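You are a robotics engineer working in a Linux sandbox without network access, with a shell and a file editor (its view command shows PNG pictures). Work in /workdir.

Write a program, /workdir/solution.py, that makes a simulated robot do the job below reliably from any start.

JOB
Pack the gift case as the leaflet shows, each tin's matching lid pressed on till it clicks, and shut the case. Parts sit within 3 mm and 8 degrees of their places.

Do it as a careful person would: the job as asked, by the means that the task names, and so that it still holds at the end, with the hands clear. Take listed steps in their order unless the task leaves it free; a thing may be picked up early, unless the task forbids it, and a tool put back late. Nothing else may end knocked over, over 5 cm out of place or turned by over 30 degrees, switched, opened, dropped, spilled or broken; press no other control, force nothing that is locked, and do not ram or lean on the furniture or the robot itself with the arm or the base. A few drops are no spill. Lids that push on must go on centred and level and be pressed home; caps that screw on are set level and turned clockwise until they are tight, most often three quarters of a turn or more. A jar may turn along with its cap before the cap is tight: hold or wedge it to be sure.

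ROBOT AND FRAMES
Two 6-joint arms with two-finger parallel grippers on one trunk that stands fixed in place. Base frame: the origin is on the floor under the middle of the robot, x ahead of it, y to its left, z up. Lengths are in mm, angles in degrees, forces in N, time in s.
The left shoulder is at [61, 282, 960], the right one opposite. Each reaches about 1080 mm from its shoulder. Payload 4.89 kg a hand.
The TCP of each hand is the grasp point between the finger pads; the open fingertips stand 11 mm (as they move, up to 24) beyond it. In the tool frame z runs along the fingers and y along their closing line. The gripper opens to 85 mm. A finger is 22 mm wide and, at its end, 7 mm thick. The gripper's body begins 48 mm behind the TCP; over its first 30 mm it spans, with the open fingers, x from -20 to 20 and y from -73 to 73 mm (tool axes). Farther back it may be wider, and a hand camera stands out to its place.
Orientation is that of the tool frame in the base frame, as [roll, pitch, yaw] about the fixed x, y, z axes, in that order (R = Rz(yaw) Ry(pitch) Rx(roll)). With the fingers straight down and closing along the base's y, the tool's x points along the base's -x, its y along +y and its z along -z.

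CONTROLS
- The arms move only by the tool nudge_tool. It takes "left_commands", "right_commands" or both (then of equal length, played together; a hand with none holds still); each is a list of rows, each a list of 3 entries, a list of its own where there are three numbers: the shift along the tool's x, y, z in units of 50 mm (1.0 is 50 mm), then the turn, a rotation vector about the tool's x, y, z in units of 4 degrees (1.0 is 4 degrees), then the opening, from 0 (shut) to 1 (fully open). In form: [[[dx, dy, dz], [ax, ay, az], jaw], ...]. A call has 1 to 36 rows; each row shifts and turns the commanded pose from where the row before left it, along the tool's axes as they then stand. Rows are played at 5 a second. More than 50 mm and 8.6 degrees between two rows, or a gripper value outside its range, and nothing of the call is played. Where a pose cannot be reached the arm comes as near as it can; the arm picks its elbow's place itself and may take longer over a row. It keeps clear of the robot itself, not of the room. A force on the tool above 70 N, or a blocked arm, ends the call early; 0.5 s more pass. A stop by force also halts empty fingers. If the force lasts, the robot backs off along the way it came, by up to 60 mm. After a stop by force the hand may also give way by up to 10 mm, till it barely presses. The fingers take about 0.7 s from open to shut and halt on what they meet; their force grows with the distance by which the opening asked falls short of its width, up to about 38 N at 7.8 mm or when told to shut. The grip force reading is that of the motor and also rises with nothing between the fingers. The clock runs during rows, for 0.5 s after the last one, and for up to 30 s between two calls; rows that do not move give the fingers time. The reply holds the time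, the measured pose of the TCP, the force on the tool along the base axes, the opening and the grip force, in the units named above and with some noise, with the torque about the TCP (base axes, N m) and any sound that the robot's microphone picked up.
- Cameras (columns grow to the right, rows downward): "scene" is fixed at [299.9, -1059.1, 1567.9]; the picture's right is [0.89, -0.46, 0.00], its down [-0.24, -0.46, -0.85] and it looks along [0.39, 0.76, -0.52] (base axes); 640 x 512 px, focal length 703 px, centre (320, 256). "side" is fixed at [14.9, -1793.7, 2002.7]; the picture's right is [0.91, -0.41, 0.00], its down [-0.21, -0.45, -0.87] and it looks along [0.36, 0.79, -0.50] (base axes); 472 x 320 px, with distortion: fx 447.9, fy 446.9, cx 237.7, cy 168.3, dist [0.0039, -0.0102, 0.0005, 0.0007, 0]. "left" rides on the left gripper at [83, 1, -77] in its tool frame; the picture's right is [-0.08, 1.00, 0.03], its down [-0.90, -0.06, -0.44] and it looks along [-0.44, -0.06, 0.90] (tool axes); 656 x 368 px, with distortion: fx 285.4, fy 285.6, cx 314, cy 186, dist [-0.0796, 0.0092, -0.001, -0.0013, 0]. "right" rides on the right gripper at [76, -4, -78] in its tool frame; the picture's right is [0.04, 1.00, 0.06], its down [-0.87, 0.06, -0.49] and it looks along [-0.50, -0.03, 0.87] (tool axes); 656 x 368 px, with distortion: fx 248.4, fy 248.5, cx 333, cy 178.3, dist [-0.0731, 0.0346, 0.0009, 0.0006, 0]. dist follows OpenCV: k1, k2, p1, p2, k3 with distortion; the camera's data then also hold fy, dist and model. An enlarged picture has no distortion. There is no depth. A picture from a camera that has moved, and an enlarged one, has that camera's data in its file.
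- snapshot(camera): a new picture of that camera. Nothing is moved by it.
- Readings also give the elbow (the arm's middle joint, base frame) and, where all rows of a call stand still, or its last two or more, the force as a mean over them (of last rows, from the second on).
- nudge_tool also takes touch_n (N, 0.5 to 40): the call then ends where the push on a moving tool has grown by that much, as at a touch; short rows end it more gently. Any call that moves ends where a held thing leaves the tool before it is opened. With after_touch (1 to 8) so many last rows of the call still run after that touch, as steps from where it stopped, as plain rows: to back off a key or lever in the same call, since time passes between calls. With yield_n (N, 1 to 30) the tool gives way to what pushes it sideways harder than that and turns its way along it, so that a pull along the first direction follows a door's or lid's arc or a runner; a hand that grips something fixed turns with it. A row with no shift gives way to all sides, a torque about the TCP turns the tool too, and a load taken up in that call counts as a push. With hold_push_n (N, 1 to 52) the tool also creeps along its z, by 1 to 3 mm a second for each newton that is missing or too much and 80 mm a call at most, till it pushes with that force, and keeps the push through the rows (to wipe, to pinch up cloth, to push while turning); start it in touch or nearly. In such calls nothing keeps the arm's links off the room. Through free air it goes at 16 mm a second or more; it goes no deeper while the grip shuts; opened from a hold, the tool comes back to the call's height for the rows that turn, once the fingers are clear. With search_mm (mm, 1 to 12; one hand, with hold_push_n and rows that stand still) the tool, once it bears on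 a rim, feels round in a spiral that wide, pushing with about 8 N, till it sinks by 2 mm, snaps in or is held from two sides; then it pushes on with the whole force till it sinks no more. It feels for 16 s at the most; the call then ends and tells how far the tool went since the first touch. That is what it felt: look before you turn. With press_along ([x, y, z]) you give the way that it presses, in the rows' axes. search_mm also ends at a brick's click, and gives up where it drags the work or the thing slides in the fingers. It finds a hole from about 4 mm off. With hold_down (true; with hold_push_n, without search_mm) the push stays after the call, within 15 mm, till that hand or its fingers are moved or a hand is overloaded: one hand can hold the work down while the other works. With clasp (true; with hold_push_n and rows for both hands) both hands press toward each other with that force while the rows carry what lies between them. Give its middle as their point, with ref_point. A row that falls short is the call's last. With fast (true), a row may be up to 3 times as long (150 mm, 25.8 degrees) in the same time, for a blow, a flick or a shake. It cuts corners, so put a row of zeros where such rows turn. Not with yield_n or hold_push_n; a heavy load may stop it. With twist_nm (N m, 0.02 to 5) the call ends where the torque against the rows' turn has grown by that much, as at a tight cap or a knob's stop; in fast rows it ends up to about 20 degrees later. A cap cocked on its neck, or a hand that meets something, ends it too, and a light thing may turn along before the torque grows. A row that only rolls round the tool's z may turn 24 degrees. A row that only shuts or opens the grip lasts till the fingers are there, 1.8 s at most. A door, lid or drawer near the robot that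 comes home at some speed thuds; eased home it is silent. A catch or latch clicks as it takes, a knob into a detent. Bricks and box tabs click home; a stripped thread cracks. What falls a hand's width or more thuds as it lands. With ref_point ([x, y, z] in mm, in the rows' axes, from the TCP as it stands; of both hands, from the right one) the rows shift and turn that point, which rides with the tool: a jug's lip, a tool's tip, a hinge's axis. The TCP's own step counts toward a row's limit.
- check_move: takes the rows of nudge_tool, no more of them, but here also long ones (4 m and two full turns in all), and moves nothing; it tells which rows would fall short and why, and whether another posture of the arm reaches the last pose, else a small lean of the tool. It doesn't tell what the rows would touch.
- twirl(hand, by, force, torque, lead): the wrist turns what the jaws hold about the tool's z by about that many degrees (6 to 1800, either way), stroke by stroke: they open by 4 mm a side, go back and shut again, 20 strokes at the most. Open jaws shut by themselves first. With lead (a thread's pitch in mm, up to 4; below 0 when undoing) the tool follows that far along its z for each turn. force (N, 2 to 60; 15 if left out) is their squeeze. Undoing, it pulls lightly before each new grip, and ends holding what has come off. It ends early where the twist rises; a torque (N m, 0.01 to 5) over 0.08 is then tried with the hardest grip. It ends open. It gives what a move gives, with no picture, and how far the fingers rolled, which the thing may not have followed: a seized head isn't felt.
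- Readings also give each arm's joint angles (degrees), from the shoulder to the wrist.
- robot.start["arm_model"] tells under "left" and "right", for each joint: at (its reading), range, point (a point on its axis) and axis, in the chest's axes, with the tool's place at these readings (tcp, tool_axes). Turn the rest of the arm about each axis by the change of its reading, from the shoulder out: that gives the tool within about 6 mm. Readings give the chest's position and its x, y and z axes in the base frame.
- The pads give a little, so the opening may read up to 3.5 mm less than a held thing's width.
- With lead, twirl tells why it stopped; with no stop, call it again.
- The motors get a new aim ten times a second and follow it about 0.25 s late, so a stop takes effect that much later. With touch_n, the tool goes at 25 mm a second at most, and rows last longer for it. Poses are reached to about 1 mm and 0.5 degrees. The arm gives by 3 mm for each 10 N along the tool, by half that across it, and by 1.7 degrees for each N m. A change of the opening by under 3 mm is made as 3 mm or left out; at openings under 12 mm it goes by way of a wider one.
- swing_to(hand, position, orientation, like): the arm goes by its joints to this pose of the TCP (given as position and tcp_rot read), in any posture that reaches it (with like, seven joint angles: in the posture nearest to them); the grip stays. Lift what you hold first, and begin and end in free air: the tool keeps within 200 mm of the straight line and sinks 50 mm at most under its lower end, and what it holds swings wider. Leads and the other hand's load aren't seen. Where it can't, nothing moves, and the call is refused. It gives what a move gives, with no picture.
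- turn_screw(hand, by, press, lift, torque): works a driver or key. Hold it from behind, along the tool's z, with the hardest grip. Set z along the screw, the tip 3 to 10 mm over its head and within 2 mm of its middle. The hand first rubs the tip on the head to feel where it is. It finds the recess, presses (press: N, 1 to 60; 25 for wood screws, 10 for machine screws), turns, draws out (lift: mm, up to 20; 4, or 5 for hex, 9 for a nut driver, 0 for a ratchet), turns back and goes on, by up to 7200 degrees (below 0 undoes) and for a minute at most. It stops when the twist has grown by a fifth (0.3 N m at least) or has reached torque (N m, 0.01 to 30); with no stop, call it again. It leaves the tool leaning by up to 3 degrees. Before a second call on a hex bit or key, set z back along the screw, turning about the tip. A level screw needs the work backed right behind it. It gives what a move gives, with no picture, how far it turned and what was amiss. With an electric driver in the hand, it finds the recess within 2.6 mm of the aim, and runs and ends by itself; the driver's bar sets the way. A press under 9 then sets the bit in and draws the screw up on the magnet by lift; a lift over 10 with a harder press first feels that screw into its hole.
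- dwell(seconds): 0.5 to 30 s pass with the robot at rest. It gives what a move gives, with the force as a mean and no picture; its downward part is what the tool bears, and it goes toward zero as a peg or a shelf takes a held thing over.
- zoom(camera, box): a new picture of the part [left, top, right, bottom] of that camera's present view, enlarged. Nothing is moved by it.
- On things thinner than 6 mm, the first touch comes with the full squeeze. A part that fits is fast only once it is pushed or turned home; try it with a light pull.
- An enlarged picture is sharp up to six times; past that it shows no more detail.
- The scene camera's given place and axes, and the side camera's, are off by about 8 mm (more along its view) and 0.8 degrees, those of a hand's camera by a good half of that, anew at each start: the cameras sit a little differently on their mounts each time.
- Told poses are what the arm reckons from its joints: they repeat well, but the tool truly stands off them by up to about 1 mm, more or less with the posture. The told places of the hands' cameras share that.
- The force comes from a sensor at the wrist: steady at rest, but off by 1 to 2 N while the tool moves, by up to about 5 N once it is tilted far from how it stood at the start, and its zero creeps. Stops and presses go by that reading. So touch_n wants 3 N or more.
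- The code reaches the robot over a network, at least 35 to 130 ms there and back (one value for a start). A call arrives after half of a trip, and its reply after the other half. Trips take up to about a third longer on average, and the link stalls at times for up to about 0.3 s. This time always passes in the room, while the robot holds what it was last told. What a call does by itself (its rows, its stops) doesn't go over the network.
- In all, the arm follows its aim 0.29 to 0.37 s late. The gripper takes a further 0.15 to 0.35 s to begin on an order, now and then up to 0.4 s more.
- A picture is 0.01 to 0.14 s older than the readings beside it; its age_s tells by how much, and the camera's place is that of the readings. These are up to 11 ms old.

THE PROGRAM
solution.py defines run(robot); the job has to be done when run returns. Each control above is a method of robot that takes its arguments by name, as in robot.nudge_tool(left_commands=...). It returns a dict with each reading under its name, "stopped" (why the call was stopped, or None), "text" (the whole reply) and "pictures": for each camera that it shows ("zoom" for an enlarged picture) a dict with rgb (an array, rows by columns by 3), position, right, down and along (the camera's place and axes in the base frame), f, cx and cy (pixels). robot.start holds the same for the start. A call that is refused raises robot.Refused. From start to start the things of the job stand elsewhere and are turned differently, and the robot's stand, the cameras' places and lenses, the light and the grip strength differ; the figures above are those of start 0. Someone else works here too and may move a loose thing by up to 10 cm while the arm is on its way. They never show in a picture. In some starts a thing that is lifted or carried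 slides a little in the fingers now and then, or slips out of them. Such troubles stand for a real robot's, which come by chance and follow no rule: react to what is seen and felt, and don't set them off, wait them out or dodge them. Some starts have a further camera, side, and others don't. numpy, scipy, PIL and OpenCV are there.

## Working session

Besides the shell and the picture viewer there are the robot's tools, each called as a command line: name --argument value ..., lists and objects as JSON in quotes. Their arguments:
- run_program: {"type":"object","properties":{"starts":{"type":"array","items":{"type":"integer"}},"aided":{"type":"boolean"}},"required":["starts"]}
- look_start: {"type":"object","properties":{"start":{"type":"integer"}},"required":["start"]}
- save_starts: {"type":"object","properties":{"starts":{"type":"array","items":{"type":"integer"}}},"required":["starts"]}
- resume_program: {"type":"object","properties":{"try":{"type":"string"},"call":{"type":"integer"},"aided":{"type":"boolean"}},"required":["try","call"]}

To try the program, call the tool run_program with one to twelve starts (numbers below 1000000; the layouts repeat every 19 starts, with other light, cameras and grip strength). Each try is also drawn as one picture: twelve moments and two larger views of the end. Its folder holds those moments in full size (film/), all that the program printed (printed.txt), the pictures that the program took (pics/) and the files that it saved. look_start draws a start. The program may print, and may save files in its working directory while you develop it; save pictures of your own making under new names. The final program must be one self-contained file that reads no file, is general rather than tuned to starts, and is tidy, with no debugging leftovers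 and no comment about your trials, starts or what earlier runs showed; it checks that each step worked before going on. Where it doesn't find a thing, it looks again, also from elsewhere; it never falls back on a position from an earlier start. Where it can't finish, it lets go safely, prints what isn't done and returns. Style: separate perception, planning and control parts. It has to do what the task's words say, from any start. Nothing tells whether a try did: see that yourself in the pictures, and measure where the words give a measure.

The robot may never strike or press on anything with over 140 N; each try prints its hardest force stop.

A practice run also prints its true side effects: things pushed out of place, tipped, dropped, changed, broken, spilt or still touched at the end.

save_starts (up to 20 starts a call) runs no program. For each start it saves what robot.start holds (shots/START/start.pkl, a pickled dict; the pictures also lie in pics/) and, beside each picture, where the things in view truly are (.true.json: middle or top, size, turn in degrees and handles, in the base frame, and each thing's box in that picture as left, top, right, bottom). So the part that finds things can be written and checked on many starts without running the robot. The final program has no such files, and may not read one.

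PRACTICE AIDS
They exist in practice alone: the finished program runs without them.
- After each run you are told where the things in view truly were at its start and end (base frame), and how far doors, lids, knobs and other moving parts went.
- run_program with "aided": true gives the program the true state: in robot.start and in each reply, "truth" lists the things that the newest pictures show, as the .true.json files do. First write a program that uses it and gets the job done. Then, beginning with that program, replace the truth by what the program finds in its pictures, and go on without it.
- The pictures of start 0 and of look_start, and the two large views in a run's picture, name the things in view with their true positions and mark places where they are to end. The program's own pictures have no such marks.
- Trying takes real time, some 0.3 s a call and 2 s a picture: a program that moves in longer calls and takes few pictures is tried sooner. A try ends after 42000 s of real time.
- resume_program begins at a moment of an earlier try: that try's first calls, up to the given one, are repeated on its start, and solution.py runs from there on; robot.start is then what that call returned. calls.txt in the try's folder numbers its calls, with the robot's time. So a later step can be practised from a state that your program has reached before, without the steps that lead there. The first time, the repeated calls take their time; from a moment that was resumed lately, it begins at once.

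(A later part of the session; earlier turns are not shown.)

```bash
cd /workdir && cat src/c_plan.py src/c_plan2.py src/c_plan3.py
```

```text
# =============================================================================
# Planning
# =============================================================================

FULL_OPENING = 85.0
LINK_RADIUS = 46.0


class ArmModel:
    """Reach and bulk of one arm, in the posture with the elbow up and the wrist down."""

    def __init__(self, model, chest, camera):
        points, axes = np.array(model["point"]) + chest, np.array(model["axis"])
        wrist = points[5] + axes[5] * ((points[6] - points[5]) @ axes[5])
        self.base = points[0]
        self.upper = np.linalg.norm(np.cross(points[3] - points[1], axes[1]))
        self.fore = np.linalg.norm(np.cross(points[4] - points[3], axes[1]))
        self.offset = (wrist - self.base) @ axes[1]
        self.link = np.linalg.norm(wrist - points[5])
        self.hand = np.linalg.norm(np.array(model["tcp"]) + chest - wrist)
        self.camera = camera

    def posture(self, poses):
        """For tool frames: whether they are in reach, the last joint's angle, and the joints' places."""
        along = poses[:, :3, 2]
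        wrist = poses[:, :3, 3] - self.hand * along
        spread = np.maximum(np.linalg.norm((wrist - self.base)[:, :2], axis=1), 150.0)
        heading = np.radians(heading_of(wrist - self.base)) - np.arcsin(self.offset / spread)
        ahead = np.stack([np.cos(heading), np.sin(heading), 0.0 * heading], -1)
        aside = np.cross(UP, ahead)
        link = unit(np.cross(along, aside))
        knuckle = wrist - self.link * link
        forearm_end = knuckle - self.offset * aside
        span = forearm_end - self.base
        stretch = np.linalg.norm(span, axis=1)
        foot = (stretch ** 2 + self.upper ** 2 - self.fore ** 2) / (2 * stretch)
        rise = np.sqrt(np.maximum(self.upper ** 2 - foot ** 2, 0.0))
        elbow = self.base + unit(span) * foot[:, None] + np.cross(unit(span), aside) * rise[:, None]
        roll = np.degrees(np.arctan2(-np.sum(poses[:, :3, 1] * link, 1), -np.sum(poses[:, :3, 0] * link, 1)))
        in_reach = ((stretch < self.upper + self.fore - 7.0) & (np.sum(span * ahead, 1) > 220.0)
                    & (np.abs(roll) < 166.0) & (np.abs(np.sum(along * aside, 1)) < 0.92)
                    & (np.abs(heading) < 1.4))
        return in_reach, roll, (elbow, forearm_end, knuckle, wrist)

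    def hand_balls(self, opening):
        """Balls (x, y, z, radius) in the tool frame that stand for the hand and its camera."""
        inner, tip = opening / 2, fingertip(opening)
        finger = [(x, inner + y, tip - z, 0.0) for x in (-11.0, 0.0, 11.0)
                  for y, z in ((0, 0), (7, 0), (13, 6), (0, 18), (13, 20), (14, 34))]
        finger += [(x, inner + 5, tip - 45, 8.0) for x in (-13.0, 13.0)]
        finger += [(0.0, inner + 18, tip - 46, 15.0), (0.0, 0.6 * inner + 37, tip - 67, 16.0),
                   (0.0, 0.22 * inner + 52, tip - 89, 16.0), (0.0, 20.0, -72.0, 24.0)]
        body = [(0.0, 0.0, -108.0, 43.0), (0.0, 0.0, -138.0, 44.0), (55.0, 0.0, -105.0, 14.0),
                (-44.0, 0.0, -82.0, 22.0), (-44.0, 0.0, -105.0, 22.0),
                (*carry(self.camera, [0.0, 0.0, -16.0]), 25.0)]
        body += [(0.0, 0.0, -z, LINK_RADIUS) for z in (170.0, 200.0, 230.0, 260.0)]
        return np.vstack([finger, np.array(finger) * [1, -1, 1, 1], body])

    def clearance(self, poses, balls, solids):
        """The least gap between arm and solids for each tool frame; -inf where out of reach."""
        in_reach, _, joints = self.posture(poses)
        gaps = np.full(len(poses), -np.inf)
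        links = [np.linspace(a[in_reach], b[in_reach], count, axis=1)
                 for a, b, count in zip(joints, joints[1:], (12, 5, 4))]
        centres = np.concatenate([carry(poses[in_reach], balls[:, :3])] + links, axis=1)
        radii = np.full(centres.shape[1], LINK_RADIUS)
        radii[:len(balls)] = balls[:, 3]
        gaps[in_reach] = np.min([(solid.distance(centres) - radii).min(1) for solid in solids], axis=0)
        return gaps

    def sweep(self, start, end, step, turn):
        """Tool frames from start to end, turning the way round that the wrist allows."""
        ends = np.array([start, end])
        yaw, tilt, slope = tool_angles(ends)
        roll = self.posture(ends)[1]
        state = np.column_stack([ends[:, :3, 3], roll + wrap(yaw - roll), tilt, slope])
        change = state[1] - state[0]
        count = int(max(np.linalg.norm(change[:3]) / step, np.linalg.norm(change[3:]) / turn)) + 1
        states = np.linspace(state[0], state[1], count + 1)[1:]
        return frame(states[:, :3], tool_rotation(*states[:, 3:].T))


def route(model, start, goal, balls, solids, via=None):
    """Waypoints from start to goal on which the arm keeps clear of the solids, or None."""
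    ends = np.array([start, goal])
    end_gaps = np.nan_to_num(model.clearance(ends, balls, solids), neginf=0.0)

    def are_clear(poses):
        away = np.linalg.norm(poses[:, None, :3, 3] - ends[:, :3, 3], axis=2)
        margins = np.minimum((end_gaps - 2.0 + 0.1 * away).min(1), ROUTE_MARGIN)
        return model.clearance(poses, balls, solids) >= margins

    def is_free(a, b):
        return are_clear(model.sweep(a, b, 15.0, 5.0)).all()

    def length(waypoints):
        places = np.array([start, *waypoints])[:, :3, 3]
        return np.linalg.norm(np.diff(places, axis=0), axis=1).sum() + 2.0 * places[:, 2].max()

    if via is not None:
        return [via, goal] if is_free(start, via) and is_free(via, goal) else None
    if is_free(start, goal):
        return [goal]
    random = np.random.default_rng(0)
    direct = np.array([start, *model.sweep(start, goal, 30.0, 10.0)])
    for spread in (60.0, 130.0, 220.0, 330.0):
        shifts = random.uniform([-1.2, -1.0, 0.0], [0.8, 1.0, 1.0], (80, 3)) * spread
        vias = shifted(random.choice(direct, 80), shifts)
        vias = vias[are_clear(vias)]
        outward = [via for via in vias if is_free(start, via)]
        inward = [via for via in vias if is_free(via, goal)]
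        ways = [[a, goal] if np.array_equal(a, b) else [a, b, goal] for a in outward for b in inward]
        for way in sorted(ways, key=length)[:80]:
            if len(way) == 2 or is_free(way[0], way[1]):
                return way
    return None


# How far the fingertips reach down a part's side.
GRIP_DEPTH = {"tin": 19.0, "lid": 10.4, "infuser": 17.0, "timer": 21.0, "scoop": 7.6}
RELEASE_GAP = 3.0
CARRY_GAP = 11.0
DRAG, TIPPING = 50.0, 18.0
PAD_HALF_WIDTH = 11.0
# Ways to draw a part out where it cannot rise straight, as run over rise in the case's axes.
RETREATS = [(0.0, 0.7, 0.0), (0.7, 0.0, 0.0), (-0.7, 0.0, 0.0), (0.0, -0.7, 0.0), (0.0, 1.8, 0.0)]


@dataclass
class Access:
    """A tool frame at a part, the shift from there up into free air, and the opening on that way."""
    cost: float
    tool: np.ndarray
    way: np.ndarray
    opening: float

    @property
    def hover(self):
        return shifted(self.tool, self.way)


@dataclass
class Transfer:
    """How an arm takes a part, with the tool's frame in the part's as the hold, and where it sets it down."""
    cost: float
    side: str
    pick: Access
    hold: np.ndarray
    place: Access = None


def cheapest(plans):
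    return min((plan for plan in plans if plan), key=lambda plan: plan.cost, default=None)


def alike(part, pose, step=10.0):
    """The frames in which the part looks as it does in this one."""
    return pose @ frame([0, 0, 0], turned("z", np.arange(0.0, 360.0, step if part.is_round else 180.0)[:, None]))


def part_balls(part, hold, radius=0.0):
    """Balls round a held part, in the tool frame."""
    rims = [ring(part.size[0] / 2, z, count=12) if part.is_round else rectangle(part.size, z, spacing=30.0)
            for z in (-part.size[2] / 2, part.size[2] / 2)]
    return np.pad(carry(np.linalg.inv(hold), np.concatenate(rims)[:, 0]), ((0, 0), (0, 1)), constant_values=radius)


def tip_at(point, rotation, opening, cornering):
    """The tool frame with its fingertips' lowest part at the point: their edge, or in a tilt their corner."""
    rise = rotation[..., 2, 0]
    across = -PAD_HALF_WIDTH * np.clip(rise * cornering, -1.0, 1.0)
    anchor = rotation[..., 0] * across[..., None] + rotation[..., 2] * fingertip(opening)
    anchor[..., 2] = rotation[..., 2, 2] * fingertip(opening) - PAD_HALF_WIDTH * np.abs(rise)
    return frame(point - anchor, rotation)


def holds(part):
    """Ways to hold a part by its upper end, best first: costs and tool frames in the part's frame."""
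    depths = [(1.0, 1.5, 0.0), (1.0, 0.0, 25.0), (0.6, 1.5, 40.0)]
    found = []
    for tilt, (depth, cornering, cost), along in itertools.product(
            range(-60, 51, 5), depths, [0] if part.is_round else [0, -25, 25]):
        point = np.array([along, 0.0, part.size[2] / 2 - depth * GRIP_DEPTH[part.kind] * part.scale])
        found.append((cost + abs(tilt) + abs(along), tip_at(point, tool_rotation(0.0, tilt), part.size[1], cornering)))
    return sorted(found, key=lambda hold: hold[0])


def access(model, bench, part, poses, hold, gap=RELEASE_GAP, retreats=()):
    """The best way for the hand to and from a part in one of the poses, or None."""
    opening = part.size[1] + 2 * gap
    opened = model.hand_balls(opening)
    hand = np.unique(np.vstack([opened, model.hand_balls(part.size[1])]), axis=0)
    laden = np.vstack([hand, part_balls(part, hold, -4.0)])
    tools = poses @ hold
    for solids in (bench.floors(), bench.uprights()):
        tools = tools[model.clearance(tools, hand, solids) > 0.8]
    for lean in [np.zeros(3), *retreats] if len(tools) else []:
        way = (UP + lean) * bench.lift(part, poses[0])
        path = np.concatenate([shifted(tools, way * share) for share in np.linspace(0.0, 1.0, 10) ** 1.5])

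        def room(balls, solids):
            return model.clearance(path, balls, solids).reshape(-1, len(tools)).min(0)

        to_parts, to_uprights = room(laden, bench.others(part)), room(laden, bench.uprights())
        costs = (5.0 * np.maximum(9.0 - to_parts, 0.0) + 2.0 * np.maximum(18.0 - to_uprights, 0.0)
                 + 0.03 * np.abs(model.posture(tools)[1]) + 300.0 * np.abs(tools[:, 2, 1])
                 + 20.0 * np.linalg.norm(lean) + 4.0 * (8.0 - gap))
        costs[(to_parts < 1.0) | (to_uprights < 3.0)] = np.inf
        if lean.any():
            costs[(room(opened, [part.solid()]) < 3.0) | (room(hand, bench.floors()) < 0.8)] = np.inf
        if np.isfinite(costs.min()):
            return Access(costs.min(), tools[np.argmin(costs)], way, opening)
    return None


def takings(models, bench, part, roughly=False, by_foot=False):
    """The ways to take a part where it lies, best hold first. Roughly, the scoop may sit rolled in the fingers."""
    slopes = [[0.0], [-7.0], [7.0], [-14.0], [14.0], [-20.0], [20.0]] if roughly and not part.is_round else [[0.0]]
    poses = (alike(part, part.pose)[:, None] @ frame([0, 0, 0], turned("x", slopes))).reshape(-1, 4, 4)
    retreats = RETREATS @ bench.case.pose[:3, :3].T
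    for cost, hold in holds(part):
        hold = OVERTURN @ hold if by_foot else hold
        for side, model in models.items():
            pick = cheapest(access(model, bench, part, poses, hold, gap, retreats) for gap in (8.0, 3.5))
            if pick:
                yield Transfer(cost, side, pick, hold)


def plan_transfer(models, bench, part, ways, targets):
    """The best of the ways to take a part for bringing it to one of the targets, or None."""
    chosen = None
    for taking in ways:
        if chosen and taking.cost > chosen.cost - 30.0:
            break
        place = access(models[taking.side], bench, part, targets, taking.hold)
        if place:
            chosen = cheapest([chosen, replace(taking, cost=taking.cost + taking.pick.cost + place.cost, place=place)])
    return chosen


def free_spots(bench, part):
    """Roomy spots on the bench, those first that both arms reach with ease."""
    spots = carry(bench.top, lattice((*(BENCH_SIZE / 2 - 70.0), 0.0), 20.0) + 10.0 * UP)
    solids = [bench.case.body(), *bench.uprights(), *bench.others(part)]
    room = np.min([solid.distance(spots + UP * rise) for rise in (0.0, 100.0, 200.0) for solid in solids], axis=0)
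    room -= part.size[0] / 2
    costs = np.hypot(spots[:, 0] - 700.0, spots[:, 1]) + 5.0 * np.maximum(70.0 - room, 0.0)
    costs[room < 20.0] = np.inf
    for _ in range(12):
        if np.isfinite(costs.min()):
            spot = spots[np.argmin(costs)]
            costs[np.linalg.norm(spots - spot, axis=1) < 70.0] = np.inf
            yield spot[:2]


def resting(bench, part, spot, rotation=np.eye(3)):
    """The poses of a part that rests so on the bench, at all headings."""
    turns = turned("z", np.arange(0.0, 360.0, 15.0)[:, None]) @ rotation
    return frame([*spot, bench.case.table + part.half_height(rotation)], turns)


def plan_packing(models, bench, part):
    """The transfer that takes a part to its seat in one hold, or None."""
    return plan_transfer(models, bench, part, takings(models, bench, part), alike(part, bench.case.seat(part)))


def plan_relay(models, bench, part):
    """A transfer to a better spot on the bench, or None: upright if that can be, else after a first quarter turn."""
    upward = part.pose[2, 2]
    quarter_turns = turned("y", [[90.0], [-90.0]])
    for upright in [True] * bool(upward > -0.3) + [False] * bool(upward < 0.9):
        ways = takings(models, bench, part, roughly=True, by_foot=not upright and upward < 0.0)
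        for spot in free_spots(bench, part):
            ways, unused = itertools.tee(ways)
            standing = resting(bench, part, spot)
            lying = np.concatenate([resting(bench, part, spot, turn) for turn in quarter_turns])
            if part.kind == "lid":
                lying = shifted(lying, -0.6 * TIPPING * UP)
            first = plan_transfer(models, bench, part, unused, standing if upright else lying)
            if first and part.kind == "lid" and not upright:
                return first
            if first:
                then, moved = supposing(bench, part, first.place.tool @ np.linalg.inv(first.hold))
                targets = alike(part, bench.case.seat(part)) if upright else standing
                if plan_transfer(models, then, moved, takings(models, then, moved), targets):
                    return first
    return None


def plan_rest(model, bench, part, hold):
    """Where a held part is set down on the bench, upright if the hold allows, or None."""
    for lean, spot in itertools.product((0.0, 90.0, -90.0, 180.0), free_spots(bench, part)):
        place = access(model, bench, part, shifted(resting(bench, part, spot, turned("y", lean)), 3.0 * UP), hold)
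        if place:
            return place
    return None


def supposing(bench, part, pose):
    """The bench and the part as they would be with the part in that pose."""
    moved = replace(part, pose=pose)
    return replace(bench, parts=[moved if other is part else other for other in bench.parts]), moved


def tool_choices(least_tilt, most_tilt):
    yaw, tilt = (grid.ravel() for grid in np.meshgrid(np.arange(-180.0, 180.0, 10.0),
                                                      np.arange(least_tilt, most_tilt + 1.0, 5.0)))
    return yaw, tilt, tool_rotation(yaw, tilt)


def plan_look(model, bench, point, distance, heading, lean):
    """A tool frame that shows the point from a distance, leaning about so far toward the heading, or None."""
    yaw, tilt, rotations = tool_choices(-30.0, 35.0)
    tools = frame(point - rotations @ carry(model.camera, [0.0, -0.1 * distance, distance]), rotations)
    eyes = (tools @ model.camera)[:, :3, 3]
    hidden = np.mean([bench.case.cover().hides(eyes, point + shift) for shift in lattice((25, 25, 0), 25.0)], axis=0)
    costs = np.abs(wrap(yaw - heading)) + 2.0 * np.abs(tilt - lean) + 150.0 * hidden
    costs[model.clearance(tools, model.hand_balls(FULL_OPENING), bench.surroundings()) < ROUTE_MARGIN + 5.0] = np.inf
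    return tools[np.argmin(costs)] if np.isfinite(costs.min()) else None


@dataclass
class Stroke:
    """Tool frames for empty fingers: one in free air, the one where they set to work, and their way on from there."""
    cost: float
    side: str
    tools: np.ndarray


def plan_touch(models, bench, point, shifts, solids, present):
    """A stroke of shut fingertips through the point plus each shift, as upright as they can be, or None."""
    yaw, tilt, rotations = tool_choices(-45.0, 50.0)
    yaw, tilt = np.concatenate([yaw, yaw]), np.concatenate([tilt, 1.3 * tilt])
    rotations = np.concatenate([rotations, tool_rotation(yaw[:len(rotations)], 0.0, tilt[:len(rotations)])])
    tools = shifted(tip_at(point, rotations, 0.0, 12.0), np.array(shifts)[:, None])
    strokes = []
    for side, model in models.items():
        room = np.min([model.clearance(frames, model.hand_balls(0.0), solids) for frames in tools], axis=0)
        costs = (np.abs(tilt) + 0.1 * np.abs(wrap(yaw - tool_angles(present[side])[0]))
                 + 0.02 * apart(present[side], tools[0, 0]) + 2.0 * np.maximum(15.0 - room, 0.0))
        costs[(room < 2.0) | ~model.posture(shifted(tools[1], -20.0 * UP))[0]] = np.inf
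        strokes += [Stroke(costs.min(), side, tools[:, np.argmin(costs)])] * bool(np.isfinite(costs.min()))
    return cheapest(strokes)


def plan_drag(models, bench, part, present):
    """A stroke on a flat part's top that draws it out from under the open cover, or None."""
    def awkwardness(direction):
        end = part.pose[:3, 3] + DRAG * direction
        room = min(solid.distance(end) for solid in [bench.sheet, *bench.others(part)]) - part.size[0] / 2
        inside = bench.inset(end) - 50.0
        return 3.0 * max(25.0 - room, 0.0) + 2.0 * max(-inside, 0.0) - 60.0 * direction @ bench.case.pose[:3, 1]

    direction = min(turned("z", np.arange(-60.0, 61.0, 15.0)[:, None]) @ bench.case.pose[:3, 1], key=awkwardness)
    point = part.pose[:3, 3] + UP * part.half_height(part.pose) + 0.25 * part.size[1] * direction * part.is_round
    shifts = [UP * bench.lift(part, part.pose) + DRAG * direction, np.zeros(3), DRAG * direction]
    return plan_touch(models, bench, point, shifts, [*bench.floors(), *bench.uprights(), *bench.others(part)], present)


def plan_shutting(models, bench):
    """A stroke of open fingers astride the cover's upper edge that leads it nearly down, or None."""
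    case = bench.case
    hinges = np.array([case.hinge(angle) for angle in np.arange(case.cover_angle + 4.5, 13.0, -3.0)])
    strokes = []
    for across, askew, facing, tilt, slope in itertools.product(
            (0.0, -45.0, 45.0, -80.0, 80.0), (0, -15, 15), (1, -1), range(-40, 41, 10), range(-24, 25, 8)):
        rotation = tool_rotation(heading_of(facing * case.pose[:3, 0]) + askew, tilt, slope)
        pad = [0.0, facing * FULL_OPENING / 2, fingertip(FULL_OPENING) - 18.0]
        edge = carry(hinges, np.array([across, -CASE_SIZE[1], COVER_DEPTH]) * case.scale)
        tools = frame(np.vstack([edge[0] - 50.0 * rotation[:, 2], edge, edge[-1] + 30.0 * UP]) - rotation @ pad, rotation)
        strokes += [Stroke(0.2 * abs(across) + abs(askew) + 0.5 * abs(tilt) + abs(slope), side, tools)
                    for side, model in models.items() if model.posture(tools)[0].all()]
    return next((stroke for stroke in sorted(strokes, key=lambda stroke: stroke.cost)
                 if leads_by_fingers(models[stroke.side], bench, stroke.tools)), None)


def leads_by_fingers(model, bench, tools):
    """Whether the hand comes in clear of the cover and then meets it with nothing but the fingers."""
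    hand, pushed = model.hand_balls(FULL_OPENING), replace(bench.case)
    if (model.clearance(tools, hand, [bench.sheet, slab(bench.skyline)]).min() < 8.0
            or model.clearance(model.sweep(tools[0], tools[1], 8.0, 5.0), hand, [pushed.cover()]).min() < 6.0):
        return False
    for tool in tools[:, None]:
        for _ in range(12):
            pushed.cover_angle -= 0.5 * (model.clearance(tool, hand, [pushed.cover()])[0] < 0.0)
        if model.clearance(tool, hand[hand[:, 2] < fingertip(FULL_OPENING) - 50.0], [pushed.cover()])[0] < 6.0:
            return False
    return True


def lowered(model, bench, part, balls, poses):
    """The tool frames of a carry, each as low as what lies under and beside the hand and its load allows."""
    drops = np.arange(0.0, 120.0, 4.0)
    tried = shifted(poses[:, None], -drops[:, None] * UP).reshape(-1, 4, 4)
    room = model.clearance(tried, balls, [*bench.floors(), *bench.uprights(), *bench.others(part, True)])
    free = np.cumprod(room.reshape(len(poses), -1) > CARRY_GAP, axis=1).sum(1)
    drop = np.pad(drops[np.maximum(free - 1, 0)], 1, mode="edge")
    return shifted(poses, -np.min([drop[:-2], drop[1:-1], drop[2:]], axis=0)[:, None] * UP)


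def plan_carry(model, bench, part, balls, start, hover, goal):
    """Tool frames on which a load goes out toward hover and on to the goal, or None.

    It goes round other parts rather than over them, and no higher than it must.
    """
    ways = [route(model, hover, goal, balls, bench.surroundings())]
    middle = model.sweep(hover, goal, 10.0, 3.0)
    middle, aside = middle[len(middle) // 2], unit(np.cross(goal[:3, 3] - hover[:3, 3], UP))
    for offset in (-40.0, 40.0, -90.0, 90.0, -150.0, 150.0) if apart(hover, goal) > 100.0 else ():
        via = shifted(middle, aside * offset)
        if bench.inset(via[:3, 3]) > 80.0:
            ways.append(route(model, hover, goal, balls, bench.surroundings(), via))
    chosen, least = None, np.inf
    for way in filter(None, ways):
        corners = [start, hover, *way]
        poses = np.concatenate([model.sweep(a, b, 14.0, 6.0) for a, b in zip(corners, corners[1:])])
        poses = lowered(model, bench, part, balls, poses)
        steps = np.linalg.norm(np.diff(poses[:, :3, 3], axis=0), axis=1)
        cost = steps @ (poses[1:, 2, 3] - bench.case.table - 0.6 * part.size[2])
        if cost < least:
            chosen, least = poses, cost
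    return chosen


def plan_rise(model, bench, tool, balls, load):
    """The shift that takes a hand from among the things up into free air, straight if that can be."""
    height = bench.skyline + 9.0 - np.min(carry(tool, balls[:, :3])[:, 2] - balls[:, 3])
    ways = (UP + [np.zeros(3), *RETREATS] @ bench.case.pose[:3, :3].T) * max(height, 0.0)

    def room(way):
        path = shifted(tool, np.linspace(0.0, 1.0, 7)[:, None] * way)
        gaps = [model.clearance(path, balls, solids) for solids in (bench.uprights(), bench.others(load, True))]
        return sum(min(gap.min() + 1.0, gap[0], 3.0) for gap in np.maximum(gaps, -100.0))

    return max(ways, key=room)
```

```bash
cd /workdir && cat src/d_control.py; cat exp/wrap.py; cat build.sh; cat exp/mk
```

```text
# =============================================================================
# Control
# =============================================================================

TOUCH_FORCE = 6.0
FULL_SQUEEZE = 8.5


class Trouble(Exception):
    """A step did not work out."""


class DeadEnd(Trouble):
    """There is no step to take as things lie."""


class Arm:
    """One arm with its hand and its camera. While it has a load, hold is the tool's frame in the load's."""

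    def __init__(self, robot, side):
        self.robot, self.side, self.reading = robot, side, robot.start
        self.jaw = min(1.0, self.opening / FULL_OPENING)
        self.sounds = ""
        self.load = self.hold = None
        self.camera = HandCamera(robot.start["pictures"][side], self.pose)
        self.model = ArmModel(robot.start["arm_model"][side], np.array(robot.start["chest position"]), self.camera.told)

    @property
    def pose(self):
        return frame(self.reading[self.side + "_position"], turned("xyz", self.reading[self.side + "_tcp_rot"]))

    @property
    def opening(self):
        return self.reading[self.side + "_opening"]

    def balls(self):
        hand = self.model.hand_balls(self.opening)
        return np.vstack([hand, part_balls(self.load, self.hold)]) if self.load else hand

    def picture(self):
        return self.robot.snapshot(camera=self.side)["pictures"][self.side]

    def look(self):
        return self.camera.view(self.picture(), self.opening)

    def look_closely(self, point, reach):
        """An enlarged view of all that lies within reach of a point."""
        whole = self.robot.start["pictures"][self.side]
        view = self.camera.view(whole, self.opening)
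        view.told = self.pose @ self.camera.told
        size = np.array(view.rgb.shape[1::-1])
        half = size * min(reach * view.pixels_per_mm(point) / size.min(), 0.49)
        middle = np.clip(view.project(point), half, size - half)
        box = np.concatenate([middle - half, middle + half]).round().astype(int).tolist()
        return self.camera.view(self.robot.zoom(camera=self.side, box=box)["pictures"]["zoom"], self.opening)

    def play(self, poses, **options):
        """Go through the tool frames, one a row. Returns why the move was stopped, or None."""
        rows = []
        for before, after in zip([self.pose, *poses], poses):
            step = np.linalg.inv(before) @ after
            turn = Rotation.from_matrix(step[:3, :3]).as_rotvec(degrees=True)
            rows.append([(step[:3, 3] / 50.0).tolist(), (turn / 4.0).tolist(), self.jaw])
        for first in range(0, len(rows), 36):
            self.reading = self.robot.nudge_tool(**{self.side + "_commands": rows[first:first + 36]}, **options)
            self.sounds += str(self.reading.get("heard", ""))
            stopped = self.reading["stopped"]
            if self.load and ("left the tool" in str(stopped) or not self.grips(self.load)):
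                self.load.pose, self.load = self.pose @ np.linalg.inv(self.hold), None
                raise Trouble("it slipped out of the fingers")
            if stopped:
                return stopped
        return None

    def move(self, *waypoints):
        """Go along straight lines through the waypoints, with a soft start and end."""
        step = 20.0 if self.load else 40.0
        poses = [self.pose]
        for waypoint in waypoints:
            poses += list(self.model.sweep(poses[-1], waypoint, step, 6.0))
        poses[-1:] = self.model.sweep(poses[-2], poses[-1], step / 2, 3.0)
        poses[1:2] = self.model.sweep(poses[0], poses[1], step / 2, 3.0)
        if self.play(poses[1:] + poses[-1:]) or self.settle(poses[-1], 2.5) > 8.0:
            raise Trouble("the arm did not get where it was to go")

    def settle(self, pose, tolerance):
        """Make up for what the arm is off a pose, less the half millimetre that sticking joints overshoot."""
        for _ in range(3):
            miss = self.pose[:3, 3] - pose[:3, 3]
            aim = shifted(pose, 0.5 * miss / max(np.linalg.norm(miss), 1.0))
            if np.linalg.norm(miss) < tolerance or self.play([*self.model.sweep(self.pose, aim, 15.0, 3.0), aim]):
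                break
        return apart(self.pose, pose)

    def feel(self, pose, step=5.0):
        """Go slowly toward a pose. Returns whether something was met on the way."""
        return bool(self.play([*self.model.sweep(self.pose, pose, step, 1.5), pose], touch_n=TOUCH_FORCE))

    def insert(self, pose, depth):
        """Lower the load to a pose, lined up before the last depth of the way. Returns whether it rests there."""
        entry = shifted(pose, UP * (depth + 3.0))
        met = self.feel(entry)
        if not met:
            self.settle(entry, 0.45)
            met = self.feel(shifted(pose, -8.0 * UP), 2.5)
        return met and abs(self.pose[2, 3] - pose[2, 3]) < 4.5

    def push_down(self, force, shift=np.zeros(3)):
        """Bear down with a force, and keep it up over a shift."""
        poses = [self.pose] * 3 + list(self.model.sweep(self.pose, shifted(self.pose, shift), 3.0, 3.0))
        self.play(poses, hold_push_n=force, press_along=(-self.pose[2, :3]).tolist())

    def set_opening(self, width):
        if abs(width - self.jaw * FULL_OPENING) > 0.5:
            self.jaw = float(np.clip(width / FULL_OPENING, 0.0, 1.0))
            self.play([self.pose] * 2)

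    def grips(self, part):
        return -5.0 < self.opening - part.size[1] < 2.5

    def grip(self, part, hold):
        opened = self.opening
        self.set_opening(part.size[1] - FULL_SQUEEZE)
        if not self.grips(part):
            self.set_opening(opened)
            raise Trouble("the fingers did not get hold of it")
        self.load, self.hold = part, hold

    def release(self):
        part, self.load = self.load, None
        part.pose = self.pose @ np.linalg.inv(self.hold)
        self.set_opening(part.size[1] + 2 * RELEASE_GAP)




# ---- dev logging (not part of the solution)
import pickle as _pk, time as _time, functools as _ft
np.set_printoptions(precision=1, suppress=True, linewidth=200)
_LOG = []; _EV = []; _S = dict(npic=0, ncall=0, job=None, truth=None)
def _log(*a): _LOG.append('%d/%d ' % (_S['ncall'], _S['npic']) + ' '.join('%.2f' % x if isinstance(x, float) else str(x) for x in a))
def _d(a, b):
    s = np.linalg.inv(a) @ b
    return np.r_[s[:3, 3], Rotation.from_matrix(s[:3, :3]).as_rotvec(degrees=True)]
def _after(owner, name, fn):
    old = owner[name] if isinstance(owner, dict) else getattr(owner, name)
    def new(*a, **k):
        r = old(*a, **k); fn(r, *a, **k); return r
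    owner.__setitem__(name, new) if isinstance(owner, dict) else setattr(owner, name, new)
def _before(owner, name, fn):
    old = getattr(owner, name)
    def new(*a, **k):
        fn(*a, **k); return old(*a, **k)
    setattr(owner, name, new)
class _Robot:
    def __init__(self, r): self.r = r; self.start = r.start; self.Refused = r.Refused
    def zoom(self, camera, box): return self.snapshot(camera, box)
    def snapshot(self, camera, box=None):
        r = self.r.zoom(camera=camera, box=box) if box else self.r.snapshot(camera=camera); _S['truth'] = r.get('truth'); _S['npic'] += 1; _S['ncall'] += 1
        job = _S['job']; arm = job.arms[camera]
        _EV.append(_pk.dumps(dict(call=_S['ncall'], box=box, tag=_S.get('tag'), side=camera, tool=arm.pose, opening=arm.opening, truth=r.get('truth'), load=arm.load and str(arm.load), hold=arm.hold,
            mount=arm.camera.mount, foam=arm.camera.foam, told=arm.camera.told, bench=job.bench and dict(case=vars(job.bench.case), sheet=vars(job.bench.sheet), parts=[vars(p) for p in job.bench.parts], top=job.bench.top))))
        return r
    def nudge_tool(self, **k):
        r = self.r.nudge_tool(**k); _S['ncall'] += 1
        side = 'left' if 'left_commands' in k else 'right'; rows = k.pop(side + '_commands')
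        _log('   ', side[0], len(rows), *['%s=%s' % (a[:5], b) for a, b in k.items() if a != 'press_along'], np.array(r[side + '_position']), 'F', np.array(r[side + '_wrist_force']), 'w', r[side + '_opening'], (r['stopped'] or '')[:45], r.get('heard', ''))
        return r
_G = globals()
_after(Job, '__init__', lambda r, job, robot: _S.update(job=job))
_after(_G, 'calibrate', lambda r, case, *a: _log('calibrate', float(r), case.pose[:3, 3], case.scale))
_after(_G, 'cover_angle', lambda r, *a: _log('cover', float(r)))
_after(_G, 'read_leaflet', lambda r, *a: _log('leaflet', float(r[0])))
for _n in ('on_bench', 'on_things'): _after(Search, _n, lambda r, s, *a, n=_n: _log(n, s.part, float(r[0]), r[1] is not None and r[1][:3, 3], r[1] is not None and r[1][:3, 2]))
_after(_G, 'measure_hold', lambda r, part, tool, hold, view: _log('hold', part, float(r[0]), np.linalg.inv(r[1])[:3, 3] - np.linalg.inv(hold)[:3, 3], _d(r[1], hold)[3:]))
_after(_G, 'refit_case', lambda r, bench, *a: _log('case', float(r[0]), r[1][:3, 3] - bench.case.pose[:3, 3], '%.2f' % _d(bench.case.pose, r[1])[5]))
import sys as _sys
_after(_G, 'fit_part', lambda r, part, pose, *a, **k: _sys._getframe(2).f_code.co_name in dir(Job) and _log('seen', _sys._getframe(2).f_code.co_name, part, float(r[0]), r[1][:3, 3] - pose[:3, 3], _d(pose, r[1])[3:]))
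_before(Job, 'take', lambda job, part, plan: _log('TAKE', part, plan.side, part.pose[:3, 3], np.array(tool_angles(plan.pick.tool)), 'way', plan.pick.way, 'to', plan.place.tool[:3, 3], 'cost', round(plan.cost)))
class _Abort(BaseException): pass
def _trouble(e, *a):
    _log('TROUBLE', *a); _S['nt'] = _S.get('nt', 0) + 1
    if _S['nt'] > _G.get('_MAXT', 5): raise _Abort()
_before(Trouble, '__init__', _trouble)
for _n in ('review', 'shut', 'drag', 'find', 'withdraw'): _before(Job, _n, lambda job, *a, n=_n: _log(n.upper(), *a[:1]))
_run = run
def run(robot):
    t = _time.time()
    try: _run(_Robot(robot))
    except _Abort: print('dev abort')
    finally:
        open('log.txt', 'w').write('\n'.join(_LOG) + '\n'); _pk.dump(_EV, open('ev.pkl', 'wb'))
        print('calls', _S['ncall'], 'pics', _S['npic'], 'real %.0f cpu %.0f' % (_time.time() - t, _time.process_time()))
#!/bin/bash
# build.sh -> clean solution; build.sh exp/wrap.py ... -> with dev additions
export LC_ALL=C; cd /workdir && cat src/*.py "$@" > solution.py && python -c "import solution" && wc -l solution.py
#!/bin/bash
# mk RATE layouts...
export OMP_NUM_THREADS=1 OPENBLAS_NUM_THREADS=1; cd /workdir/exp; r=$1; shift; a=("$@"); n=$(( (${#a[@]}+1)/2 ))
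python mock.py $r ${a[@]:0:n} > /tmp/a.txt 2>&1 & python mock.py $r ${a[@]:n} > /tmp/b.txt 2>&1; wait; cat /tmp/a.txt /tmp/b.txt | cut -c1-${W:-330}
```

```bash
cd /workdir/exp && cat ed.py mock.py t17.py t27.py; cat /tmp/a.txt | cut -c1-200 | head -50; cat /tmp/b.txt | cut -c1-200 | head -40
```

```text
def edit(p,*pairs):
    p='/workdir/'+p; s=open(p).read()
    for a,b in pairs:
        if isinstance(a,tuple):
            i=s.index(a[0]); j=s.index(a[1],i) if a[1] else len(s); s=s[:i]+b+s[j:]
        else:
            assert a in s,(p,a); s=s.replace(a,b)
    open(p,'w').write(s)
"""kinematic stand-in for the robot, with perception replaced by the truth: tests logic and planning. mock.py SLIPRATE layouts..."""
import dev,copy,t9
from dev import *
G=vars(dev)
class Mock:
    class Refused(Exception): pass
    def __init__(s,i,rate,seed):
        s.W,s.models=t9.world(i%19); s.start=copy.deepcopy(t9.D[i%19][1]); s.rng=np.random.default_rng(seed); s.rate=rate
        s.pose={h:frame(s.start[h+'_position'],turned('xyz',s.start[h+'_tcp_rot'])) for h in s.models}; s.w={h:85. for h in s.models}
        s.held=None; s.calls=0; s.rows=0; s.notes=[]; s.P={str(p):p for p in s.W.parts}; s.snapped=set(); s.drops=0
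    def height(s,pts,skip):
        c=s.W.case; l=carry(np.linalg.inv(c.pose),pts)/c.scale; h=np.where((abs(l[:,:2])<CASE_SIZE[:2]/2).all(1),c.top,c.table)
        for xy,r in [(p,POCKET_RADIUS+.7) for p in POCKETS]+[(TIMER_POCKET,TIMER_POCKET_RADIUS+.7)]: h[np.linalg.norm(l[:,:2]-xy,axis=1)<r]=c.top-POCKET_DEPTH*c.scale
        h[(abs(l[:,:2]-SLOT)<np.array(SLOT_SIZE)/2).all(1)]=c.top-SLOT_DEPTH*c.scale
        if c.cover_angle<5: h[h>c.table]=c.top+COVER_DEPTH*c.scale
        return h
    def touching(s,h):
        b=part_balls(s.held[0],s.held[1]) if s.held and s.held[2]==h else s.models[h].hand_balls(s.w[h])[:18]
        pts=carry(s.pose[h],b[:,:3]); p=s.held and s.held[0]
        if (pts[:,2]<s.height(pts,p)-0.01).any(): return True
        if p and p.kind=='lid': pts=carry(p.pose,[[0,0,p.size[2]/2-LID_PLATE-LID_PLAY]])
        return any(o.solid().distance(pts).min()<-.01 for o in s.W.parts if o is not p)
    def drop(s,p):
        c=s.W.case; s.drops+=1
        for k in range(999):
            lean=s.rng.choice([0,0,90,180] if p.kind in('tin','infuser','timer') else [0,0,180]); R=turned('yz',[lean,s.rng.uniform(0,360)])
            pose=frame([*(p.pose[:2,3]+s.rng.normal(0,20+k,2)),0],R); pts=carry(pose,np.vstack([part_balls(p,np.eye(4))[:,:3],[0,0,0]])); hs=s.height(pts,p)
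            pose[2,3]=hs.max()+p.half_height(R); pts[:,2]+=pose[2,3]
            if hs.max()>c.table and hs.min()==c.table: continue
            if min(o.distance(pts).min() for o in s.W.others(p,True)+s.W.uprights())>1: break
        p.pose=pose; s.notes.append('drop(%s %d%s)'%(p,lean,' on case'*int(hs.max()>c.table)))
    def snapshot(s,camera): return {'pictures':{camera:None}}
    def nudge_tool(s,touch_n=None,hold_push_n=None,press_along=None,**k):
        (key,rows),=k.items(); h=key[:-9]; s.calls+=1; stopped=None; heard=''; m=s.models[h]
        assert 1<=len(rows)<=36
        for sh,tu,jaw in rows:
            st=np.r_[np.array(sh)*50,np.array(tu)*4]; assert np.linalg.norm(st[:3])<=50 and np.linalg.norm(st[3:])<=8.6,st; s.rows+=1
            a=s.pose[h]
            for f in np.linspace(0,1,9)[1:] if touch_n else [1]:
                s.pose[h]=stepped(a,st*f)
                if s.held and s.held[2]==h: s.held[0].pose=s.pose[h]@np.linalg.inv(s.held[1])
                if touch_n and s.touching(h): stopped='touch'; break
            if not m.posture(s.pose[h][None])[0][0]: s.note('reach')
            w=jaw*85; tcp=carry(s.pose[h],[[x,0,fingertip(w)-z] for x in(-10,0,10) for z in (2,8)])
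            if s.held and s.held[2]==h:
                if w>s.w[h]:
                    p=s.held[0]; s.held=None; s.w[h]=w
                    if p.kind=='lid' and abs(p.pose[2,2])<.5: p.pose=frame([*p.pose[:2,3],s.W.case.table+p.size[2]/2])
                elif s.rng.random()<s.rate*np.linalg.norm(st[:3])/400: p=s.held[0]; s.held=None; s.drop(p); s.w[h]=w; stopped='the held thing left the tool'
            else:
                for p in s.W.parts:
                    if w<p.size[1]<s.w[h] and p.solid().distance(tcp).min()<0: s.held=(p,np.linalg.inv(p.pose)@s.pose[h],h); w=p.size[1]
                s.w[h]=w
            b=m.hand_balls(s.w[h]); mine=s.held and s.held[2]==h and s.held[0]
            if mine: b=np.vstack([b,part_balls(mine,s.held[1])])
            for p in s.W.parts:
                if p is not mine and -1e9<m.clearance(s.pose[h][None],b,[p.solid()])[0]<-1.5 and not(mine and mine.kind=='lid' and mine.pocket==p.pocket) and not stopped: s.note('hit %s'%p)
            if -1e9<m.clearance(s.pose[h][None],b,[s.W.sheet])[0]<0: s.note('hit sheet')
            c=s.W.case
            while c.cover_angle>0 and -1e9<m.clearance(s.pose[h][None],b,[c.cover()])[0]<0:
                if len(s.snapped)<5: s.note('hit cover'); break
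                c.cover_angle=c.cover_angle-1 if c.cover_angle>60 else 0
            if hold_push_n:
                for p in s.W.parts:
                    if p.solid().distance(tcp).min()<5 and c.cover_angle and not s.held:
                        p.pose=shifted(p.pose,(s.pose[h]-a)[:3,3])
                        if hold_push_n>20 and p.kind=='lid': heard='snap'; s.snapped.add(p)
                if not c.cover_angle: heard='click'
            if stopped: break
        r={'stopped':stopped,'heard':heard}
        for h,p in s.pose.items(): r.update({h+'_position':p[:3,3],h+'_tcp_rot':Rotation.from_matrix(p[:3,:3]).as_euler('xyz',degrees=True),h+'_opening':s.w[h]})
        return r
    def note(s,t):
        f=sys._getframe(); names=[]
        while f:
            if f.f_code.co_filename.endswith('e_job.py'): names.append(f.f_code.co_name); part=f.f_locals.get('part','')
            if names and names[-1] in('advance','do','pack'): break
            f=f.f_back
        t='%s@%s:%s;'%(t,'<'.join(names[:-1]),part)
        if t not in s.notes: s.notes.append(t)
def trial(i,rate):
    R=Mock(i,rate,i)
    def survey(job):
        for arm in job.arms.values(): arm.move(frame([*arm.pose[:2,3],HIGH],FINGERS_DOWN))
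        job.bench=copy.deepcopy(R.W)
    Job.survey=survey; Arm.look=Arm.look_closely=lambda a,*k:type('V',(),dict(sees=lambda *a:np.ones(1)))
    def true(p,like=None):
        t=R.P[str(p)].pose.copy()
        if like is None: return t
        a=alike(p,t,.5); return a[np.argmax(np.sum(a[:,:3,:3]*like[:3,:3],(1,2)))]
    G['fit_part']=lambda p,pose,*a,**k:(.7,true(p,pose)) if apart(pose,true(p))<8 else (.1,pose)
    Search.anywhere=lambda s,*a,**k:(.7,true(s.part)); G['right_way_up']=lambda p,pose,*a:pose
    G['measure_hold']=lambda p,tool,hold,*a:(.7,np.linalg.inv(true(p,tool@np.linalg.inv(hold)))@tool)
    G['refit_case']=lambda b,*a:(.8,R.W.case.pose)
    G['cover_angle']=lambda *a:R.W.case.cover_angle
    G['print']=lambda t:R.notes.append('['+t+']') if 'slipped' not in t and '['+t+']' not in R.notes else 0
    for k,f in globals().get('EXTRA',{}).items(): G[k]=f
    t=time.time(); run(R)
    print(i,'ok' if all(R.W.case.seats(p) for p in R.W.parts) and len(R.snapped)==5 and not R.W.case.cover_angle else 'FAIL',R.calls,R.rows,'%.0fs'%(time.time()-t),*[n for n in R.notes if 'packed and shut' not in n][:30],flush=True)
    return R
if __name__=='__main__':
    for i in map(int,sys.argv[2:]): trial(i,float(sys.argv[1]))
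"""survey regression: true and best false match for each part"""
from t4 import *
import t9
from collections import defaultdict
M=defaultdict(list); C=[]
for i in map(int,sys.argv[1:]):
    L,T,cams=setup(i); V=[l['view'] for l in L if l['tag']=='survey']; W,_=t9.world(i)
    case=find_case(V); s=calibrate(case,list(cams.values()),V)
    C.append(np.r_[case.pose[:3,3]-W.case.pose[:3,3],100*(case.scale/W.case.scale-1),s])
    for h,c in cams.items(): c.find_foam(case,[l['view'] for l in L if l['tag']=='survey' and l['side']==h])
    parts=[replace(p,pose=None,scale=case.scale) for p in W.parts]; b=Bench(case,W.sheet,parts); tp={str(p):p.pose for p in W.parts}
    for p in sorted(parts,key=lambda p:(p.colour=='white',p.colour not in INKS)):
        S=Search(p,b); m,pose=S.on_bench(np.eye(3),V,WORK_SPACE); S.ruled_out=[shifted(tp[str(p)],d) for d in lattice((15,15,0),15.)]; f=S.on_bench(np.eye(3),V,WORK_SPACE)[0]
        p.pose=pose; d=apart(pose,tp[str(p)]); M[str(p) if p.colour not in INKS else p.kind].append((m,f,m-f,d))
        if d>4: print('WRONG',i,p,m,d)
print('case',np.mean(C,0),np.abs(C).max(0),np.min(C,0)[-1])
for k,v in M.items(): v=np.array(v); print('%-14s true %.2f..%.2f false %.2f..%.2f margin %.2f err %.1f..%.1f'%(k,v[:,0].min(),v[:,0].mean(),v[:,1].mean(),v[:,1].max(),v[:,2].min(),v[:,3].mean(),v[:,3].max()))
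"""first wide search of each FIND, against the truth"""
from zd import *
def finds(pats):
    for d in sorted(sum((glob.glob('/workdir/runs/'+p) for p in pats),[])):
        r=Run(os.path.basename(d)); L=r.lines(); seen=set()
        for i,l in enumerate(L):
            m=re.match(r'\d+/(\d+) FIND (\w+ \w+)',l)
            if not m or int(m[1])+2>len(r.ev): continue
            n=int(m[1])+2; e=pickle.loads(r.ev[n-1]); name=m[2]; kind=name.split()[1]
            known=[p['pose'][:3,3] for p in e['bench']['parts'] if p['kind']==kind and p['pose'] is not None]
            ts=[t for t in e['truth'] or [] if t['name']==NAMES[kind] and all(np.linalg.norm(t['centre']-k)>12 for k in known)]
            if len(ts)==1 and not e['box'] and (key:=(name,*np.round(np.array(ts[0]['centre'])/8))) not in seen:
                seen.add(key); e=r.get(n); yield '%s:%d'%(d.split('start')[-1],n),e['P'][name],e['bench'],[r.get(n-1)['view'],e['view']],ts[0]
if __name__=='__main__':
    for k,p,b,vs,t in finds(sys.argv[1:]):
        t0=time.time(); m,pose=Search(p,b).anywhere(vs,b.region); d=np.linalg.norm(pose[:3,3]-t['centre']) if pose is not None else 999
        print(k,p.colour[0]+p.kind,t['tilt'],'%.2f'%m,'MISS %.0f'%d if d>4 else '','%.0fs'%(time.time()-t0),end=' | ',flush=True)
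20:10 wtin 0 0.65  52s | 20:16 wtin 90 0.49  48s | 20:38 ylid 0 0.69  11s | 20:44 ylid 180 0.59  14s | 20:50 sinfuser 0 0.53  26s | 20:100 wlid 0 0.70  36s | 20:110 wlid 0 0.73  46s | 20:116 wtin 180 
3 ok 180 1542 29s
```

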